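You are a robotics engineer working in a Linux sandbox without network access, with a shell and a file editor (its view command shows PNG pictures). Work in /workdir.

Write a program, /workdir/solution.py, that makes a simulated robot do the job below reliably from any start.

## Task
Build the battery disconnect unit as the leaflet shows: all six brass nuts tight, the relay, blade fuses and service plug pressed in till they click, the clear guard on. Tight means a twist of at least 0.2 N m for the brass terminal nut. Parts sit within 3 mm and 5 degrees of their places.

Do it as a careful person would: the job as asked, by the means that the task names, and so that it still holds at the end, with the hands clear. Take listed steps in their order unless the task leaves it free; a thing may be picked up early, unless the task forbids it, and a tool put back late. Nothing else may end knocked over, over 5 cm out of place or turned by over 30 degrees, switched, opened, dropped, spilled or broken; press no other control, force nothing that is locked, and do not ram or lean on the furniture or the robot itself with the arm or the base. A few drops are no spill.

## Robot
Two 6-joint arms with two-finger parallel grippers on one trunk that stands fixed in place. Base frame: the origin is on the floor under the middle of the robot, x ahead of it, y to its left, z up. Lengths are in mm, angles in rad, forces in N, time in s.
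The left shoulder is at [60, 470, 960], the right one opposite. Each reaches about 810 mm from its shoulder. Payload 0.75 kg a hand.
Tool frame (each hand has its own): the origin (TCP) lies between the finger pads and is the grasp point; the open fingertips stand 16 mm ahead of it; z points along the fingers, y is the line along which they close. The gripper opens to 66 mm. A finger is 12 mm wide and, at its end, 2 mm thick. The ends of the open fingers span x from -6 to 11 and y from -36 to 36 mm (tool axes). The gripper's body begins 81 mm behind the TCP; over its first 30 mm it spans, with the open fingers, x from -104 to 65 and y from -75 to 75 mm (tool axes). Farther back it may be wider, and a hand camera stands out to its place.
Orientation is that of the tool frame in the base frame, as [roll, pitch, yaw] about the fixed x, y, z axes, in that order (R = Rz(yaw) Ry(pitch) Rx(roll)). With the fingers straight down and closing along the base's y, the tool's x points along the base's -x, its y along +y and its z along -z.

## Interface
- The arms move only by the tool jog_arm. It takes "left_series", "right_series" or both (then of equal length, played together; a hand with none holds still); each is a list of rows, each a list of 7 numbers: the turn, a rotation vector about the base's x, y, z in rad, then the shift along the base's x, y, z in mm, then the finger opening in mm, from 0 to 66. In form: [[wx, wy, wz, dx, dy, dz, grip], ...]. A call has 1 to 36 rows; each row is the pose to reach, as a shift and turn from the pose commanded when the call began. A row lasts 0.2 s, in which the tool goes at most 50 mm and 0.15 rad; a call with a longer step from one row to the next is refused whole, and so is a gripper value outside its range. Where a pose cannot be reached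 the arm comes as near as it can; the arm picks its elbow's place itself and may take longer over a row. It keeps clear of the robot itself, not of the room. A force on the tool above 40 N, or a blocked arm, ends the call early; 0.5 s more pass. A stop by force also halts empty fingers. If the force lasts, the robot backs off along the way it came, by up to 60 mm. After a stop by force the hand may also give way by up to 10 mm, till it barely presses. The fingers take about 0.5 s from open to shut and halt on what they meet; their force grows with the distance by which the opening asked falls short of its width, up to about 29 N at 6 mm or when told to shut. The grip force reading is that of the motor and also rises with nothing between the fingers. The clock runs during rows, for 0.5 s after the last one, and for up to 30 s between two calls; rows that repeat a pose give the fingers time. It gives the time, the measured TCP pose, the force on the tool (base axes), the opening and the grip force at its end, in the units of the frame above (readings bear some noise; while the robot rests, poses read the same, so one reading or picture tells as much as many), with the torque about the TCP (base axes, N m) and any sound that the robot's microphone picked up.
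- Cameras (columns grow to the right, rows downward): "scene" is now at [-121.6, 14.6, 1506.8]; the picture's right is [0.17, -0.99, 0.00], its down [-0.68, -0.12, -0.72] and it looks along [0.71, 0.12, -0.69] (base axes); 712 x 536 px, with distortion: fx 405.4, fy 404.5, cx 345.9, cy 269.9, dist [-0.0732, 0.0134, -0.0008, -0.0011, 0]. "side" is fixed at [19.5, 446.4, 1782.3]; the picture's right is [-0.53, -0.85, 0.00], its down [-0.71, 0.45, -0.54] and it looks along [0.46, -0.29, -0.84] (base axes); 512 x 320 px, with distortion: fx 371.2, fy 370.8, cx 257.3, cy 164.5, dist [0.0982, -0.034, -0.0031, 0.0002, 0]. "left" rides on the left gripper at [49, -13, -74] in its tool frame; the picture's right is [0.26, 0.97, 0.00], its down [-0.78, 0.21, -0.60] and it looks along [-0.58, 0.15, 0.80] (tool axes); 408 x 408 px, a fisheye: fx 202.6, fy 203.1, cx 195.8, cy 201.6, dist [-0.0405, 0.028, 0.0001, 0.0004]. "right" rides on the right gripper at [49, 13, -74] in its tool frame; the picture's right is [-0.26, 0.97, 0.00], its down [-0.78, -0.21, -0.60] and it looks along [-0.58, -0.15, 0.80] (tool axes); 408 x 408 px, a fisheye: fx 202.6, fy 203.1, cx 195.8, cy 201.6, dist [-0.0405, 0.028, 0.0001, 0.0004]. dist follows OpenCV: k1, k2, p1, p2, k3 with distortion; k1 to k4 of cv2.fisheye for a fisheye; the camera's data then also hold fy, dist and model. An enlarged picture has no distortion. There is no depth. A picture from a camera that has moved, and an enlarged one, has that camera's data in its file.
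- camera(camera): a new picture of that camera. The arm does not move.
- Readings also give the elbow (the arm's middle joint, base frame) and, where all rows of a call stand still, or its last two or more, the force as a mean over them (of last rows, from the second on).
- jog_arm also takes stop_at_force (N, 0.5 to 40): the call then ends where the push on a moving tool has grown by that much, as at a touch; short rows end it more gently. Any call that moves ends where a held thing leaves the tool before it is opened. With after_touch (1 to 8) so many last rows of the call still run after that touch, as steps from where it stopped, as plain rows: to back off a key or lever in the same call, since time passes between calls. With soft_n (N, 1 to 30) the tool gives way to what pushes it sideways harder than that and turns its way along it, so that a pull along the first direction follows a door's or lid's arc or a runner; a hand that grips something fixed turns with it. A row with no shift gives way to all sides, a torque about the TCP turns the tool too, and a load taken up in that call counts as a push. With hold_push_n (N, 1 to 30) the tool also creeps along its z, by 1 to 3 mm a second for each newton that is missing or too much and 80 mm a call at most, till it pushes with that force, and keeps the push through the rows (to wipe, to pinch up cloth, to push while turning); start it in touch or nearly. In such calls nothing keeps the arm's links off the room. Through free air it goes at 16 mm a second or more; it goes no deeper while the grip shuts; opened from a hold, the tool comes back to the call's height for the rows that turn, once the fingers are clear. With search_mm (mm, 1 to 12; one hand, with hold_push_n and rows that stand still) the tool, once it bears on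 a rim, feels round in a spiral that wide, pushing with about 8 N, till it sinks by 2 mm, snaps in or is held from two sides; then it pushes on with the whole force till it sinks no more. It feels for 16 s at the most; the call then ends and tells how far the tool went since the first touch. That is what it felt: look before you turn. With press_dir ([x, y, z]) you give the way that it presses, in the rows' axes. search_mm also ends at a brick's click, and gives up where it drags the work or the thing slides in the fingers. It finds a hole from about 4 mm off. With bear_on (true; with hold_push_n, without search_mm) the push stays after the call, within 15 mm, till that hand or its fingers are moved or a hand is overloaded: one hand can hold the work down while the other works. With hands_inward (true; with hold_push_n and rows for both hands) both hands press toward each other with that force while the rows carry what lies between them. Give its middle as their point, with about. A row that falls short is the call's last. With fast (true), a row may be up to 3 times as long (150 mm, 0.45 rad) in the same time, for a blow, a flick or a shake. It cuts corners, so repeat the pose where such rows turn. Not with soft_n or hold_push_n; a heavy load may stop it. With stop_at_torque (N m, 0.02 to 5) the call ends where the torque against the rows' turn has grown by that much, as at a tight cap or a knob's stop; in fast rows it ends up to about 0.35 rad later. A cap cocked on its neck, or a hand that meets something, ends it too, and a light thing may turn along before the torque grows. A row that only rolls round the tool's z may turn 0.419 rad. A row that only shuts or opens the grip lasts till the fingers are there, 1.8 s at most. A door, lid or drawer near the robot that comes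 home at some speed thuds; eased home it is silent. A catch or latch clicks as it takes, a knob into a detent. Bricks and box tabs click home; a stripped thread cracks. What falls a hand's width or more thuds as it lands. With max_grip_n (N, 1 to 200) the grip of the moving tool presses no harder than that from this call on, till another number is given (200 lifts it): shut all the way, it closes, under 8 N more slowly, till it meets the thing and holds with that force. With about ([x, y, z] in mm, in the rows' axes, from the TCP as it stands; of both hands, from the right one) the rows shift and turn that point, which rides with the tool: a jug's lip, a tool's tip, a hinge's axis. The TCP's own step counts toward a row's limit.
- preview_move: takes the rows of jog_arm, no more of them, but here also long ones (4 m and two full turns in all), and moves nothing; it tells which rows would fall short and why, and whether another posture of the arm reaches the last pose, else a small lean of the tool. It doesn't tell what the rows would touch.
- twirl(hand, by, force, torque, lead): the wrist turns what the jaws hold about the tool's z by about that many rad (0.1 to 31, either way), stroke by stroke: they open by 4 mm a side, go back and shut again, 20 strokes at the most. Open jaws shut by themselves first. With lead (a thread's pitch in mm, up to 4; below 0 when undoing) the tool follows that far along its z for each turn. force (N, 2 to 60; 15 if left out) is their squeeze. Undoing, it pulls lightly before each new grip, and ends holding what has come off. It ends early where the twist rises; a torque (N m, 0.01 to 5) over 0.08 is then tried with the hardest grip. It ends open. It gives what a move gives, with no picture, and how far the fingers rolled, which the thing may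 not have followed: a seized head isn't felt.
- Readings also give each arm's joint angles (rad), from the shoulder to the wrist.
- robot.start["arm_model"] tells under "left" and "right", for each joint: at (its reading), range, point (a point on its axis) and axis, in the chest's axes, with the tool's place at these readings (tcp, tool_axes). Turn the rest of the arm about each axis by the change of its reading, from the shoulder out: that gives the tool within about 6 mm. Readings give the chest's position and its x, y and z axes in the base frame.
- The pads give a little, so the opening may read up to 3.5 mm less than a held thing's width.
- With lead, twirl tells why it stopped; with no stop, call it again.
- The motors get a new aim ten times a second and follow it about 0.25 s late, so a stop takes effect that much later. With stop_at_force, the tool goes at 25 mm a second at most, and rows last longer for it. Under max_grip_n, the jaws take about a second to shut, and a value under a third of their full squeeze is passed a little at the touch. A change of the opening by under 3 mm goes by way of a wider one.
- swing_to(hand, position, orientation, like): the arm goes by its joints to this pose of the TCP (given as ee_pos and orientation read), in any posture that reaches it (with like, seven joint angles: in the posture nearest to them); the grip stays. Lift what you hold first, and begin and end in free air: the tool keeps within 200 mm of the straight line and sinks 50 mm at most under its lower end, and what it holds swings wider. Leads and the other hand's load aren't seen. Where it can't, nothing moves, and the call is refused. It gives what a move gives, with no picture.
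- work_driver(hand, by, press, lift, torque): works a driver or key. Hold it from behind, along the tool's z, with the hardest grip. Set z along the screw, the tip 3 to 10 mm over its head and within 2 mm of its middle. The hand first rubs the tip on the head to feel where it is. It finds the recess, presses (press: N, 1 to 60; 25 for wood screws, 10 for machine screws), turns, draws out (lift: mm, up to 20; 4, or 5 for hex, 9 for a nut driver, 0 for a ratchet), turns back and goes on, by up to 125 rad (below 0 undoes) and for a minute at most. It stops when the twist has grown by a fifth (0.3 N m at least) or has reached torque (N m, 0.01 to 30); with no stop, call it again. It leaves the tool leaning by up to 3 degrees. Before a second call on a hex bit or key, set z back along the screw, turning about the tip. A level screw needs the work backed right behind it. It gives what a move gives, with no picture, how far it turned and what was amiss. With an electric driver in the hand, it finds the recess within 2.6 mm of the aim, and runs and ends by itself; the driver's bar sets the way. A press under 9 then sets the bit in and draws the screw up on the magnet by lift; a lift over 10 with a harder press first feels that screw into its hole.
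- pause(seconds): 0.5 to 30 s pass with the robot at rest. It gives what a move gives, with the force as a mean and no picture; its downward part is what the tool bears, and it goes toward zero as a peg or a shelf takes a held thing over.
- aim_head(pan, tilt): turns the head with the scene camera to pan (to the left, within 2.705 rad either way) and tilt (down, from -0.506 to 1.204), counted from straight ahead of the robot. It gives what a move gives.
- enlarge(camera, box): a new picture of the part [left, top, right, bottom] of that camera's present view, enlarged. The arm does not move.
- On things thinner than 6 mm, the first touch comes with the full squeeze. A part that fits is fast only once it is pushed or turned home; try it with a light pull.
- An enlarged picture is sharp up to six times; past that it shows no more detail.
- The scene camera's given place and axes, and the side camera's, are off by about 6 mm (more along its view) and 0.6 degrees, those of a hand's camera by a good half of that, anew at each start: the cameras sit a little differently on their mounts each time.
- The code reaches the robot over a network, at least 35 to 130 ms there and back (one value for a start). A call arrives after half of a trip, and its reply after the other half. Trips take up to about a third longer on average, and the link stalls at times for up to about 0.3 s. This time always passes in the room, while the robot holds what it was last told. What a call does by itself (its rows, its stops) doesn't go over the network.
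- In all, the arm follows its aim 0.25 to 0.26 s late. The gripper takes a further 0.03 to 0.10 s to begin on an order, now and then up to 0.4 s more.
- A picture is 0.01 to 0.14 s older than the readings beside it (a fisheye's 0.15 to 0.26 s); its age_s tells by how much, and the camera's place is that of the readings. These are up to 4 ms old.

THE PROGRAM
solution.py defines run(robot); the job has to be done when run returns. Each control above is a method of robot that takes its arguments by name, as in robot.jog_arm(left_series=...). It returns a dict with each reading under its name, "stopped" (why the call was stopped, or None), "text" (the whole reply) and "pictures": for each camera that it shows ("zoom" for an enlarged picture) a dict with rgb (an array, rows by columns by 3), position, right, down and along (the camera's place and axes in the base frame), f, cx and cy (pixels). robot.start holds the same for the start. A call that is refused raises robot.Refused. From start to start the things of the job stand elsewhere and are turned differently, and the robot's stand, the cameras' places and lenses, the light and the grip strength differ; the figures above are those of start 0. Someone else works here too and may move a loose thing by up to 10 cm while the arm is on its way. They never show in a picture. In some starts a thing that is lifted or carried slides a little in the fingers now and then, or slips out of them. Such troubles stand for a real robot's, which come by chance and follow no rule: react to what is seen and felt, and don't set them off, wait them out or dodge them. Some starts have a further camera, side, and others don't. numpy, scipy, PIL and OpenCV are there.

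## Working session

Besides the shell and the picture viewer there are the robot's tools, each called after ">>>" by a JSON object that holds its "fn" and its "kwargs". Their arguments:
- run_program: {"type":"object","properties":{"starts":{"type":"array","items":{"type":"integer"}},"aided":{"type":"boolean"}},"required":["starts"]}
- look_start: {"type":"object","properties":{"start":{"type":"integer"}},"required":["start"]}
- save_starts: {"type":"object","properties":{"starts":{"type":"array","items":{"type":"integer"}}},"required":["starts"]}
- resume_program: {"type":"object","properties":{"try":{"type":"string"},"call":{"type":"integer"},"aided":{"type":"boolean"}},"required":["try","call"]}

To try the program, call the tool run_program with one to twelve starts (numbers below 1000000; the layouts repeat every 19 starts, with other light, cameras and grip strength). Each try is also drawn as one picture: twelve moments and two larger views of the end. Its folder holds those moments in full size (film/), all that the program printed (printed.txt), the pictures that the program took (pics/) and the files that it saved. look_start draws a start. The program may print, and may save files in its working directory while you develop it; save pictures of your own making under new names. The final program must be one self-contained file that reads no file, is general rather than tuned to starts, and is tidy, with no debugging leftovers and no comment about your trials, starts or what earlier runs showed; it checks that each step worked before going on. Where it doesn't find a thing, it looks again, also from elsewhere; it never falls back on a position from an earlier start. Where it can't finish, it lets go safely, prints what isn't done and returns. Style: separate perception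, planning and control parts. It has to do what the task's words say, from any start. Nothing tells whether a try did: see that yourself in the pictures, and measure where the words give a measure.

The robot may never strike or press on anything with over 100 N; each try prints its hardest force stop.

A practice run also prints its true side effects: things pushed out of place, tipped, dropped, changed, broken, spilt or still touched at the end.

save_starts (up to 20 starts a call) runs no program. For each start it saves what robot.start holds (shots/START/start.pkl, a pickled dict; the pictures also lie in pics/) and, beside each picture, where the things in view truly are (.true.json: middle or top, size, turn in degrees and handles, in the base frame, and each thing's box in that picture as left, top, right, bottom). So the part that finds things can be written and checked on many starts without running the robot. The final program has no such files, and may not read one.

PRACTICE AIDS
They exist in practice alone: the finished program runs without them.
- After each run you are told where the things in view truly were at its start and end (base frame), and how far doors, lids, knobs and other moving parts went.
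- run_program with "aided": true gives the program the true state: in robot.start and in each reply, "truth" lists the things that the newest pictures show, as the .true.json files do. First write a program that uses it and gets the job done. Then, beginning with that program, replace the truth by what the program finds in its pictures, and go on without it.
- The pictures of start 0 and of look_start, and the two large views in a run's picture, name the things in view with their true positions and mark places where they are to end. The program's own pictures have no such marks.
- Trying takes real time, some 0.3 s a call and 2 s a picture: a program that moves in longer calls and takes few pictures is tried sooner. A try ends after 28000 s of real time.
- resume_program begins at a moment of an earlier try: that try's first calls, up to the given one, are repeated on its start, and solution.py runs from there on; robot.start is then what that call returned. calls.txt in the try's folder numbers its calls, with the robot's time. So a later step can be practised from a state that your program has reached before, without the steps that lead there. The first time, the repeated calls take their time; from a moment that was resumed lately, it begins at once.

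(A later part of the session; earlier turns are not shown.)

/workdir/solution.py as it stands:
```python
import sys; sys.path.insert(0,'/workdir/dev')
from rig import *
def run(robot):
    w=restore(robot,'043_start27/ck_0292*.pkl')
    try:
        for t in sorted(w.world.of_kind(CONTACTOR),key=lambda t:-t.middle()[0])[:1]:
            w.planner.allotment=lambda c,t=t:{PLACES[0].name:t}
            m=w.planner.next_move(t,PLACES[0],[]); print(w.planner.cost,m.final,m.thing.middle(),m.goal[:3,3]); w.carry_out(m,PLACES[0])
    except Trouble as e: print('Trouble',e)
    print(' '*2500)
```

```bash
cd /workdir; ls; ls src; wc -l src/*; ls runs | tail -20; cat tmp/stub.py; cat dev/build.py
```

```text
dev
mont.py
old
pics
py
runs
shots
solution.py
src
start0
tmp
__pycache__
a_geometry.py
b_kinematics.py
c_fitting.py
d_models.py
e_search.py
f_world.py
g_control.py
h_sight.py
head.txt
i_holds.py
i_planning.py
j_skills.py
k_job.py
      0 src/__pycache__
    322 src/a_geometry.py
    136 src/b_kinematics.py
    275 src/c_fitting.py
    199 src/d_models.py
    212 src/e_search.py
    254 src/f_world.py
    242 src/g_control.py
    187 src/h_sight.py
      6 src/head.txt
    198 src/i_holds.py
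    340 src/i_planning.py
    312 src/j_skills.py
    192 src/k_job.py
   2875 total
036_start17
036_start18
037_start16
038_start16
039_start10
040_start16
041_start16
042_start16
043_start22
043_start24
043_start25
043_start27
043_start28
043_start29
043_start31
043_start32
043_start35
043_start36
044_start27
045_start27
import sys; sys.path.insert(0,'/workdir/dev')
from rig import *
def run(robot):
    go(Job(robot))
"""joins src/*.py into one self-contained file"""
import re,sys,ast
ORDER='a_geometry b_kinematics c_fitting d_models e_search f_world g_control h_sight i_holds i_planning j_skills k_job'.split()
body,imports=[],[]
for m in ORDER:
    lines=[]
    for l in open(f'/workdir/src/{m}.py').read().split('\n'):
        if l.endswith('# build: drop'): continue
        if l.endswith('# build: import') or re.match(r'(import|from) ',l): imports.append(l.split('  #')[0]); continue
        lines.append(l)
    body.append('\n'.join(lines).strip('\n'))
third=lambda l:l.split()[1].split('.')[0] in ('numpy','scipy','cv2')
key=lambda l:(l.startswith('from'),l.split()[1])
imports=set(imports)
head=open('/workdir/src/head.txt').read()+'\n'+'\n'.join(sorted((l for l in imports if not third(l)),key=key))+'\n\n'+'\n'.join(sorted(filter(third,imports),key=key))
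text=head+'\n\n'+'\n\n\n'.join(body)+'\n'
text=re.sub(r'\n{4,}','\n\n\n',text); text=re.sub(r'\n{3}(    )',r'\n\n\1',text)
tree=ast.parse(text)
for f in ast.walk(tree):
    if isinstance(f,ast.FunctionDef):
        st={n.id for n in ast.walk(f) if isinstance(n,ast.Name) and isinstance(n.ctx,ast.Store)}|{a.arg for a in f.args.args}
        ld={n.id for n in ast.walk(f) if isinstance(n,ast.Name) and isinstance(n.ctx,ast.Load)}
        un=[n for n in st-ld if n not in ('_','self')]
        if un: print('unused in',f.name,un)
names=[n.name for n in ast.walk(tree) if isinstance(n,(ast.FunctionDef,ast.ClassDef))]+[t.id for n in tree.body if isinstance(n,ast.Assign) for x in n.targets for t in ast.walk(x) if isinstance(t,ast.Name)]
print('never used:',[n for n in set(names) if len(re.findall(r'\b'+n+r'\b',text))<2 and not n.startswith('__')])
print('suspect:',[l.strip()[:70] for l in text.split('\n') if re.search(r'debug|\.say\(|rig\b|\.note\(|build:',l)])
out=sys.argv[1] if len(sys.argv)>1 else '/workdir/solution.py'
open(out,'w').write(text); print(out,len(text.split('\n')),'lines, longest',max(map(len,text.split('\n'))))wc: src/__pycache__: Is a directory
```

```bash
cd /workdir; cat src/j_skills.py src/k_job.py
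```

```text
from i_planning import *  # build: drop

# ----------------------------------------------------------------------------
# Control: the skills
# ----------------------------------------------------------------------------

TWIST = 0.24        # a nut is turned till it resists with this torque (N m)
USUAL_TURNS = 6.3   # from the tip of its stud to where a nut bears
TOW_FORCE = 7.0     # what each hand pulls with to slide the chassis (N)


class Worker:
    """The robot at its bench."""

    def __init__(self, robot):
        self.link, self.world = Link(robot), World()
        self.arms = [Arm(self.link, side) for side in SIDES]
        self.eyes, self.planner = Eyes(self.link, self.world, self.arms), Planner(self.world, self.arms)

    def say(self, *words):  # build: drop
        print(f"[{self.link.calls} {self.link.readings['clock']:.0f}s c{__import__('time').process_time():.0f} f{__import__('rig')._n[0]}]", *words)  # build: drop

    # Getting about

    @staticmethod
    def rest_posture(arm):
        return arm.chain.solve(make_pose(tool_axes(0, 0, math.pi), (270, -610 * arm.chain.sign, 1020)))

    def clear_view(self):
        """Takes both arms out of the head's view, before anything is known of the bench."""
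        for arm in self.arms:
            arm.resync()
        for arm in self.arms:
            arm.glide([self.planner.lifted(arm, arm.joints(), 1020), self.rest_posture(arm)])

    def travel(self, arm, q, opening=None):
        opening = arm.opening if opening is None else opening
        arm.glide(self.planner.route(arm, q, max(opening, arm.width()), arm.held), 120 if arm.held else 190, opening)

    def park(self, arm):
        if np.abs(arm.joints() - self.rest_posture(arm)).max() > 0.1:
            self.travel(arm, self.rest_posture(arm))

    def make_way(self, arm=None):
        for other in self.arms:
            if other is not arm:
                self.park(other)

    def back_off(self, arm, upward=False):
        """Draws the hand back along its fingers, or straight up, as far as the arm allows."""
        T = arm.pose()
        poses = np.array([shift(z=LIFT * share) @ T if upward else backed(T, HOVER * share) for share in np.linspace(1, 0.3, 8)])
        arm.glide(arm.line(poses[np.argmax(np.r_[joint_slack(arm.model.solve(poses[:-1])) > -0.05, True])]), 60)

    def calibrate(self, arm, views=9):
        """Looks at the chassis from the postures in which the arm's model is least sure."""
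        lookouts = self.planner.lookouts(arm, apply(self.world.chassis.pose, (0, 0, 40)))
        for _ in range(2 * views):
            if len(arm.model.sightings) >= views or not lookouts:
                break
            if arm.model.sightings:
                k = np.argmax([np.linalg.slogdet(arm.model.doubt(q))[1] - 0.15 * norm(q - arm.joints()) for q in lookouts])
            else:
                k = np.argmin([arm.model.pose(q)[2, 2] + abs(q[3]) + abs(q[5]) / 3 for q in lookouts])
            self.travel(arm, lookouts.pop(k), WIDEST)
            self.eyes.take_bearings(arm)
        if len(arm.model.sightings) < 4:
            raise Trouble(f"the {arm.side} hand's camera could not find the chassis")
        self.say("calibrated", len(arm.model.sightings), np.abs(arm.model.misses()[:, :3]).max(1))  # build: drop
        self.park(arm)

    def look_from_near(self, point):
        """Brings the nearer arm's camera to where it sees a point well. Gives the arm."""
        arm = min(self.arms, key=lambda arm: norm(arm.chain.shoulder - point))
        lookouts = self.planner.lookouts(arm, point)
        if not lookouts:
            raise Trouble("no hand can get a look at that spot")
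        self.make_way(arm)
        self.travel(arm, min(lookouts, key=lambda q: norm((arm.model.pose(q) @ arm.model.mount())[:3, 3] - point - 100 * UP)), WIDEST)
        return arm

    # Taking and leaving

    def take(self, move):
        """Picks a thing up. Tells whether it lay as the move was planned for; if not, it is left lying."""
        arm, thing, planned = move.arm, move.thing, move.thing.pose
        self.make_way(arm)
        self.travel(arm, arm.model.solve(backed(planned @ move.pick)), move.opening)
        if not self.eyes.inspect(thing, arm):
            raise Lost(thing)
        far, turn = thing.kind.off(thing.pose, planned)
        T = self.planner.off_the_ground(thing, thing.pose @ move.pick, move.opening)
        self.say("take", thing.kind.name, arm.side, "off %.1f %.1f tilt %.0f up %.1f" % (far, turn / DEG, 180 - tilt_of(T) / DEG, (T - thing.pose @ move.pick)[2, 3]))  # build: drop
        if far > 4 or turn > 9 * DEG or joint_slack(arm.model.solve(T)) < -0.005:
            return False
        if move.width == BLADE:     # so thin an edge is caught only with a fingertip on the ground
            T = shift(z=-2.5) @ T
        arm.approach(T, HOVER - 10)
        found = inverse(arm.pose()) @ thing.pose
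        print("   at grasp", difference(arm.pose(), T) * [1, 1, 1, 57, 57, 57], end=" ")  # build: drop
        arm.grip(0)
        print("width", arm.width(), move.width, self.link.readings[arm.side + "_finger_force"])  # build: drop
        skewed = not np.allclose(move.pick, move.hold)
        if not -5 < arm.width() - move.width < 3 + 8 * skewed:
            raise Trouble(f"the fingers did not close on the {thing.kind.name}")
        centre = apply(found @ move.hold, PINCH)
        centred = shift(y=-centre[1]) @ found
        arm.held = Held(thing, turned_about(centred, rotation_between((found @ move.hold)[:3, 1], Y_AXIS), centre * (1, 0, 1)), arm.width() - 8 * skewed, thing.pose)
        self.lift(arm)
        if not self.eyes.see_held(arm, [centred, blend(centred, arm.held.grasp, 0.5)] * skewed):
            raise Trouble(f"the {thing.kind.name} is not in the hand as it should be")
        return True

    def lift(self, arm):
        """Lifts the thing just taken. If the shoulder can't do that so far out, the thing is first drawn nearer along the ground."""
        for _ in range(4):
            T = arm.pose()
            if shoulder_load(arm.joints(), arm.held.thing.kind.weight) < SURE_LIFT:
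                break
            arm.follow(arm.paced(arm.line(shift(z=14) @ T), 12))
            self.say("test lift %.2f" % shoulder_load(arm.joints(), arm.held.thing.kind.weight), (arm.pose() - T)[:3, 3], arm.force())  # build: drop
            if (arm.pose() - T)[2, 3] > 9:
                break
            arm.follow(arm.paced(arm.line(shift(*20 * unit((arm.chain.shoulder - T[:3, 3]) * (1, 1, 0)) + 4 * UP) @ T), 6))
            self.say("drawn", (arm.pose() - T)[:3, 3], arm.force())  # build: drop
        self.back_off(arm, upward=True)

    def let_go(self, arm):
        arm.held = None
        arm.grip(arm.width() + 9)
        self.back_off(arm)

    def set_down(self, arm, pose):
        """Puts the held thing on the bench."""
        thing = arm.held.thing
        self.travel(arm, arm.model.solve(shift(z=25) @ pose @ inverse(arm.held.grasp)))
        self.eyes.see_held(arm)
        T = self.planner.off_the_ground(thing, shift(z=-0.8) @ pose @ inverse(arm.held.grasp), arm.width() + 5)
        arm.glide(arm.line(shift(z=15) @ T, T), 30)
        self.let_go(arm)
        if not (self.eyes.see_left(arm, thing) or self.eyes.inspect(thing, arm)):
            raise Lost(thing, "is not where it was set down")

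    # Fitting

    def aim(self, arm, goal, place):
        """Brings the held thing just over its goal on the chassis. Gives the chassis' pose as the arm's model sees it."""
        chassis, over = self.world.chassis.pose, shift(z=place.depth + 5) @ goal
        if not self.eyes.see_held(arm):
            raise Trouble(f"the {place.name} is not in the hand as it should be")
        for _ in range(3):
            T = chassis @ over @ inverse(arm.held.grasp)
            arm.glide(arm.line(T), 30)
            arm.confirm(T, 9.0)
            chassis = self.eyes.see_seat(arm, apply(chassis @ goal, place.sights))
            change = difference(chassis @ over @ inverse(arm.held.grasp), T)
            print("   aim", change * [1, 1, 1, 57, 57, 57], difference(chassis, self.world.chassis.pose)[:3])  # build: drop
            if norm(change[:3]) < 1.5 and norm(change[3:]) < 1.5 * DEG:
                break
        return chassis

    @staticmethod
    def height_over(arm, pose):
        return (arm.held.thing.pose - pose)[2, 3]

    def enter(self, arm, chassis, goal, place):
        """Lowers the held thing onto its place, a little aside at each new attempt. Tells whether it went in."""
        height = functools.partial(self.height_over, arm, chassis @ goal)
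        for k in range(6):
            aside = shift(*0.55 * math.sqrt(k) * np.array([math.cos(2.4 * k), math.sin(2.4 * k)]))
            above, below = (chassis @ aside @ shift(z=place.depth + z) @ goal @ inverse(arm.held.grasp) for z in (4.5, -place.entered - 3.5))
            if k:
                arm.follow(arm.paced(arm.line(above), 12))
                print("   lifted %.1f" % (height() - place.depth), arm.force())  # build: drop
                if place.kind is NUT and height() < place.depth + 1.2:      # the thread has taken it
                    arm.ease()
                    return True
            arm.follow(arm.paced(arm.line(above, below), 12))
            print("   enter", k, place.depth, difference(inverse(chassis) @ arm.held.thing.pose, goal) * [1, 1, 1, 57, 57, 57], arm.force())  # build: drop
            if height() < place.depth - place.entered + 0.25 * min(k, 3):
                return True
        return False

    def push_home(self, arm, chassis, goal, place):
        """Takes the held thing down to its goal, and presses it there till it clicks, if it is one that does. Tells whether it got there."""
        for force in (0, 6, 12, 17, 22, 27) if place.clicks else () if place.kind is NUT else (2,):
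            stop = arm.press(chassis @ goal @ inverse(arm.held.grasp), force)
            print("   press", force, difference(inverse(chassis) @ arm.held.thing.pose, goal) * [1, 1, 1, 57, 57, 57], arm.force(), self.link.sounds)  # build: drop
            if stop or "snap" in self.link.sounds:
                break
        return place.kind is NUT or self.height_over(arm, chassis @ goal) < 3.2 or "snap" in self.link.sounds

    def seat(self, arm, goal, place):
        """Puts the held thing into its place, at the pose goal on the chassis, and lets go of it."""
        thing = arm.held.thing
        for _ in range(4):
            over = self.world.chassis.pose @ shift(z=place.depth + 16) @ goal
            self.travel(arm, arm.model.solve(over @ inverse(arm.held.grasp)))
            chassis = self.aim(arm, goal, place)
            self.link.sounds.clear()
            entered = self.enter(arm, chassis, goal, place)
            if entered and self.push_home(arm, chassis, goal, place):
                break
            arm.glide(arm.line(shift(z=(over - thing.pose)[2, 3]) @ arm.pose()), 30)
            if place.kind is RELAY and not entered:     # from above, it doesn't show which way its blades run
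                arm.held, thing.pose = arm.held._replace(grasp=arm.held.grasp @ QUARTER_TURN), thing.pose @ QUARTER_TURN
                cost, goal = self.planner.goal_as_held(arm, place)
                if cost == np.inf:
                    raise Trouble("the relay has to be taken anew, to go in a quarter turn round")
        else:
            raise Trouble(f"the {place.name} did not go in")
        pinch = apply(inverse(arm.held.grasp), PINCH)
        arm.ease()
        self.let_go(arm)
        if place.clicks and "snap" in self.link.sounds:
            thing.pose = self.world.chassis.pose @ goal
        else:
            seen = self.eyes.see_left(arm, thing)
            off, lean = apply(inverse(chassis) @ thing.pose, pinch) - apply(goal, pinch), tilt_of(inverse(chassis @ goal) @ thing.pose)
            self.say("seated", place.name, seen, off, "lean %.1f" % (lean / DEG), self.link.sounds)  # build: drop
            if not seen:
                raise Lost(thing, "is not where it was left")
            if place.kind is NUT and off[2] < -1.5:
                thing.pose = NUT.look_alikes(thing.pose)[0]
                raise Trouble(f"the {place.name} is upside down")
            if norm(off[:2]) > 3.0 or off[2] > (place.depth - 0.3 if place.kind is NUT else 2.6) or lean > 5 * DEG:
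                raise Trouble(f"the {place.name} does not sit in its place")
        thing.place = place

    def screw(self, nut):
        """Turns a nut that sits on its stud, stroke by stroke, till it is tight."""
        end = (self.world.chassis.pose @ nut.place.pose)[:3, 3]
        arm, poses = self.planner.strokes(nut, end)
        self.make_way(arm)
        self.travel(arm, arm.model.solve(backed(shift(*nut.pose[:3, 3]) @ poses[0], 32)), NUT_OPENING)
        if not self.eyes.see_left(arm, nut):
            nut.place = None
            raise Lost(nut, "is no longer on its stud")
        centre, upright = nut.pose[:3, 3].copy(), poses[0, 2, 2] < -0.999
        self.say("strokes", arm.side, len(poses), "tilt %.0f" % (180 - tilt_of(poses[0]) / DEG), centre - end)  # build: drop
        turns, stops, stop, drop = 0.0, 0, None, PITCH * STROKE_STEP / 360
        tested = False  # build: drop
        while stops < 2 and turns < 1.4 * USUAL_TURNS:
            free, wary = int((centre[2] - end[2] - 1.7) / drop), bool(stop) or turns > 1.2 * USUAL_TURNS
            brisk = upright and free > 8 and not wary
            stroke = shift(*centre) @ (poses[:free] @ shift(PINCH[0]) if brisk else poses[:7 if wary else MOST_ROWS - 1])
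            if not brisk and not wary and not tested:  # build: drop
                tested = print("   slow test at %.1f turns:" % turns, self._stroke(arm, stroke[:7], False, True)) or True  # build: drop
            stop = self._stroke(arm, stroke, brisk, wary)
            stops = stops + ("torque grew" in stop) if stop else 0
            turns += (len(stroke) - 1) * STROKE_STEP / 360
            centre[2] = max(centre[2] - drop * (len(stroke) - 1), end[2])
        self.back_off(arm)
        nut.pose = make_pose(nut.pose[:3, :3], np.r_[centre[:2], end[2]])
        seen = self.eyes.see_left(arm, nut)
        self.say("screwed %.1f turns" % turns, stops, seen, nut.pose[:3, 3] - end)  # build: drop
        if stops < 2 or not seen or nut.pose[2, 3] > end[2] + 2.5:
            raise Trouble(f"the {nut.place.name} did not get tight")

    def _stroke(self, arm, poses, brisk, wary):
        """Turns the nut through these poses of the tool: if brisk by the wrist alone, if wary slowly, so that
        the twist shows before the fingers slip. Tells why it was stopped, if it was."""
        postures = arm.model.solve(poses)
        back = np.abs(postures[:, 5] - arm.joints()[5]).argmin()
        if back:
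            arm.follow(postures[back::-1])
        for attempt in range(4):
            if not arm.near(poses[0], 3.0):
                arm.approach(poses[0], 8)
            if brisk:
                arm.ease(None if attempt else postures[0])
            if arm.near(poses[0], 3.0):
                break
        arm.confirm(poses[0], 4.0)
        arm.grip(0)
        width = arm.width()  # build: drop
        if arm.width() < 20:
            raise Trouble("the fingers missed the nut")
        rows = np.vstack([np.linspace(a, b, 4 if wary else 2)[1:] for a, b in zip(postures, postures[1:])] + [postures[-1]])
        stop = arm.send([np.r_[arm.command[:5], postures[-1, 5]]] if brisk else arm.commands_for(rows), stop_at_torque=TWIST)
        print("   stroke", "brisk" if brisk else "wary" if wary else "plain", attempt, "%.0f/%.0f" % (abs(arm.joints()[5] - postures[0, 5]) / DEG, (len(poses) - 1) * 7.5), width, arm.width(), bool(stop), arm.force(), apply(arm.pose(), PINCH * (not brisk, 0, 1)) - apply(poses[0], PINCH * (not brisk, 0, 1))) if stop or wary or len(poses) > 20 else None  # build: drop
        arm.grip(NUT_OPENING)
        if brisk and not stop:
            arm.send([np.r_[arm.command[:5], postures[0, 5]]])
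        return stop

    def tow(self, goal):
        """Slides the chassis to the pose goal, with a hand on a post at either side."""
        tools, way = self.planner.tow_holds(goal), (goal - self.world.chassis.pose)[:3, 3]
        for arm, T in zip(self.arms, tools):
            self.travel(arm, arm.model.solve(backed(T)), 36)
            arm.approach(T, HOVER - 10)
            arm.grip(0)
            self.say("tow grip", arm.width(), arm.joints()[2])  # build: drop
            if not 14 < arm.width() < 27:
                raise Trouble("the fingers did not close on a post")
        shares, commands = np.r_[0, 0, np.linspace(0, 1, int(norm(way) / 3) + 2), 1], {}
        for arm in self.arms:
            postures = arm.model.solve(np.array([shift(*way * share) @ arm.pose() for share in shares]))
            commands[arm] = arm.commands_for(postures) + [arm.give(q, TOW_FORCE * min(1, k / 3) * unit(way)) for k, q in enumerate(postures)]
        play(commands)
        gone = np.mean([(arm.pose() - T)[:3, 3] for arm, T in zip(self.arms, tools)], 0)
        self.say("towed", way, gone, [arm.force() for arm in self.arms])  # build: drop
        self.world.move_chassis(shift(*gone[:2]) @ self.world.chassis.pose)
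        for arm in self.arms:
            arm.ease()
            arm.grip(36)
        for arm in self.arms:
            self.back_off(arm)
        self.make_way()
        if not self.eyes.see_chassis(4.0):
            raise Trouble("the chassis is not where it was left")
from j_skills import *  # build: drop
import contextlib  # build: import

# ----------------------------------------------------------------------------
# The job
# ----------------------------------------------------------------------------

PATCH = np.array(list(itertools.product(*[np.linspace(-80, 80, 9)] * 2, [0])))      # what one look from near takes in, round a spot


class Job(Worker):
    ATTEMPTS = 8

    def __init__(self, robot):
        super().__init__(robot)
        self.done, self.shunned, self.keep_off, self.lost = [], [], [], []

    def steps(self):
        """The steps in the leaflet's order, by name."""
        steps = {"chassis": self.bring_chassis}
        for place in PLACES:
            steps[place.name] = functools.partial(self.fit, place)
            if place.kind is NUT:
                steps[place.name + " tight"] = functools.partial(self.tighten, place)
        return steps

    def run(self):
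        try:
            if not self.world.chassis:
                self.prepare()
                __import__("rig").checkpoint(self, "cal")  # build: drop
            for name, step in self.steps().items():
                if name not in self.done:
                    self.say("==", name)  # build: drop
                    self.persist(step)
                    self.done.append(name)
                    __import__("rig").checkpoint(self, name.replace(" ", "_"))  # build: drop
        except Trouble as trouble:
            print(f"Giving up: {trouble}.")
        self.finish()
        left = [name for name in self.steps() if name not in self.done]
        print("Not done: " + ", ".join(left) + "." if left else "The disconnect unit is built.")

    def prepare(self):
        """Finds the bench and the things on it, and learns where the hands truly are."""
        self.clear_view()
        for _ in range(3):
            picture = self.eyes.survey()
            if self.world.lay_out(picture):
                break
        else:
            raise Trouble("the chassis is not to be seen")
        self.world.find(picture, PARTS)
        for arm in self.arms:
            self.calibrate(arm)

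    def persist(self, step):
        """Does a step; after any trouble the hands are cleared and the bench is looked over anew."""
        for attempt in range(self.ATTEMPTS):
            try:
                if attempt:
                    self.recover()
                return step()
            except Trouble as trouble:
                print(f"Trouble: {trouble}.")
                self.lost += [trouble.thing] if isinstance(trouble, Lost) else []
                self.say("trouble")  # build: drop
        raise Trouble("the step failed again and again")

    def clear_hand(self, arm, for_good=False):
        """Sets down what the hand holds, or opens it, and takes it out of the way. What has nowhere to lie stays in it, or for good goes back."""
        if arm.held:
            self.back_off(arm, upward=True)
            self.eyes.see_held(arm)
            rest = self.planner.put_away(arm, self.keep_off)
            if rest is not None or for_good:
                self.set_down(arm, arm.held.origin if rest is None else rest)
        elif np.abs(arm.joints() - self.rest_posture(arm)).max() > 0.1:
            self.let_go(arm)
        self.park(arm)

    def recover(self):
        lost = [thing for thing in self.world.things if thing in self.lost]
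        for thing in lost:
            self.world.forget(thing)
        for arm in self.arms:
            self.clear_hand(arm)
        self.eyes.see_chassis()
        for thing in lost:
            if self.world.over_chassis(thing, 40):
                self.look_for(thing.kind, np.r_[thing.middle()[:2], self.world.bench_z + 45])
        self.make_way()
        self.eyes.take_stock()

    def finish(self):
        for arm, _ in itertools.product(self.arms if self.world.chassis else (), range(3)):
            with contextlib.suppress(Trouble):
                self.clear_hand(arm, True)

    def carry_out(self, move, place=None):
        """Does a planned move, or what of it the thing's true pose allows. A way of taking it that fails is shunned at that spot."""
        arm, thing = move.arm, move.thing
        self.shunned.append(Attempt(thing.kind, thing.middle(), arm, (thing.pose @ move.pick)[:3, :3]))
        if not self.take(move):
            self.shunned.pop()
            return
        fits = self.planner.putting_costs(arm, move.goal[None])[0] < np.inf
        rest = None if fits else self.planner.put_away(arm, self.keep_off)
        self.say("did not fit", rest is None) if not fits else None  # build: drop
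        if rest is None and move.final:
            self.seat(arm, inverse(self.world.chassis.pose) @ move.goal, place)
        else:
            self.set_down(arm, move.goal if rest is None else rest)
        if fits:
            self.shunned.pop()

    def bring_chassis(self):
        """Draws the chassis within both arms' reach, after moving what is in its way or on the wrong side."""
        for _ in range(4):
            goal = self.planner.chassis_goal()
            if norm((goal - self.world.chassis.pose)[:3, 3]) < 12:
                self.keep_off = []
                return
            self.keep_off = [self.planner.lane(goal)]
            self.stage(goal, self.keep_off[0])
            self.make_way()
            self.eyes.take_stock()
            if not any(lies_in(thing, self.keep_off[0]) for thing in self.world.things):
                self.tow(goal)
        raise Trouble("the chassis is not yet within reach")

    def stage(self, goal, lane):
        things = self.planner.allotment(goal)
        for k, place in sorted(((k, p) for k, p in enumerate(PLACES) if p.name in things), key=lambda kp: not lies_in(things[kp[1].name], lane)):
            ends = self.planner.ends(place, goal, self.planner.foreseen(goal, PLACES[:k]))[0]
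            for _ in range(5):
                move = self.planner.staging_move(things[place.name], ends, lane, self.shunned)
                if not move:
                    break
                self.carry_out(move)

    def thing_for(self, place):
        """The loose thing that goes to a place. One that is missing is sought anew."""
        for search in (self.recover, functools.partial(self.seek, place.kind), None):
            thing = self.planner.allotment(self.world.chassis.pose).get(place.name)
            if thing:
                return thing
            if search:
                search()
        raise Trouble(f"no {place.kind.name} is to be found")

    def seek(self, kind):
        """Looks for a missing thing with the hands' cameras: on the chassis, then on the bench, first where the head sees least."""
        self.world.ghosts.clear()
        spots = apply(self.world.bench, [(x, y, MAT + 10) for x in range(-480, 481, 160) for y in (-135, 0, 135)])
        spots = sorted(spots, key=lambda spot: self.eyes.share_seen(self.eyes.head, None, spot + PATCH))
        for spot in [*apply(self.world.chassis.pose, [(x, y, 45) for x in (-70, 70) for y in (-50, 50)]), *spots]:
            if len(self.world.of_kind(kind)) < kind.count:
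                self.look_for(kind, spot)

    def look_for(self, kind, spot):
        with contextlib.suppress(Trouble):
            picture = self.eyes.from_hand(self.look_from_near(spot), spot + PATCH, 0)
            self.world.find(picture, [kind], self.eyes.robot(), (spot, 120))
            __import__("rig").keep_scene(picture, self.eyes)  # build: drop

    def fit(self, place):
        if any(thing.place is place for thing in self.world.things):
            return
        self.eyes.see_chassis(1.0)
        for arm in self.arms:
            if arm.held and arm.held.thing.kind is place.kind:
                return self.seat(arm, self.planner.goal_as_held(arm, place, True)[1], place)
        for _ in range(10):
            thing = self.thing_for(place)
            move = self.planner.next_move(thing, place, self.shunned)
            self.say("plan %.1f" % self.planner.cost, move and (move.final, move.arm.side))  # build: drop
            if move:
                self.carry_out(move, place)
            elif not self.eyes.inspect(thing, self.look_from_near(thing.middle())):
                raise Lost(thing)
            if thing.place:
                return
        raise Trouble(f"there is no way to get the {place.name} into its place")

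    def tighten(self, place):
        self.fit(place)
        self.screw(next(thing for thing in self.world.things if thing.place is place))


def run(robot):
    Job(robot).run()
```

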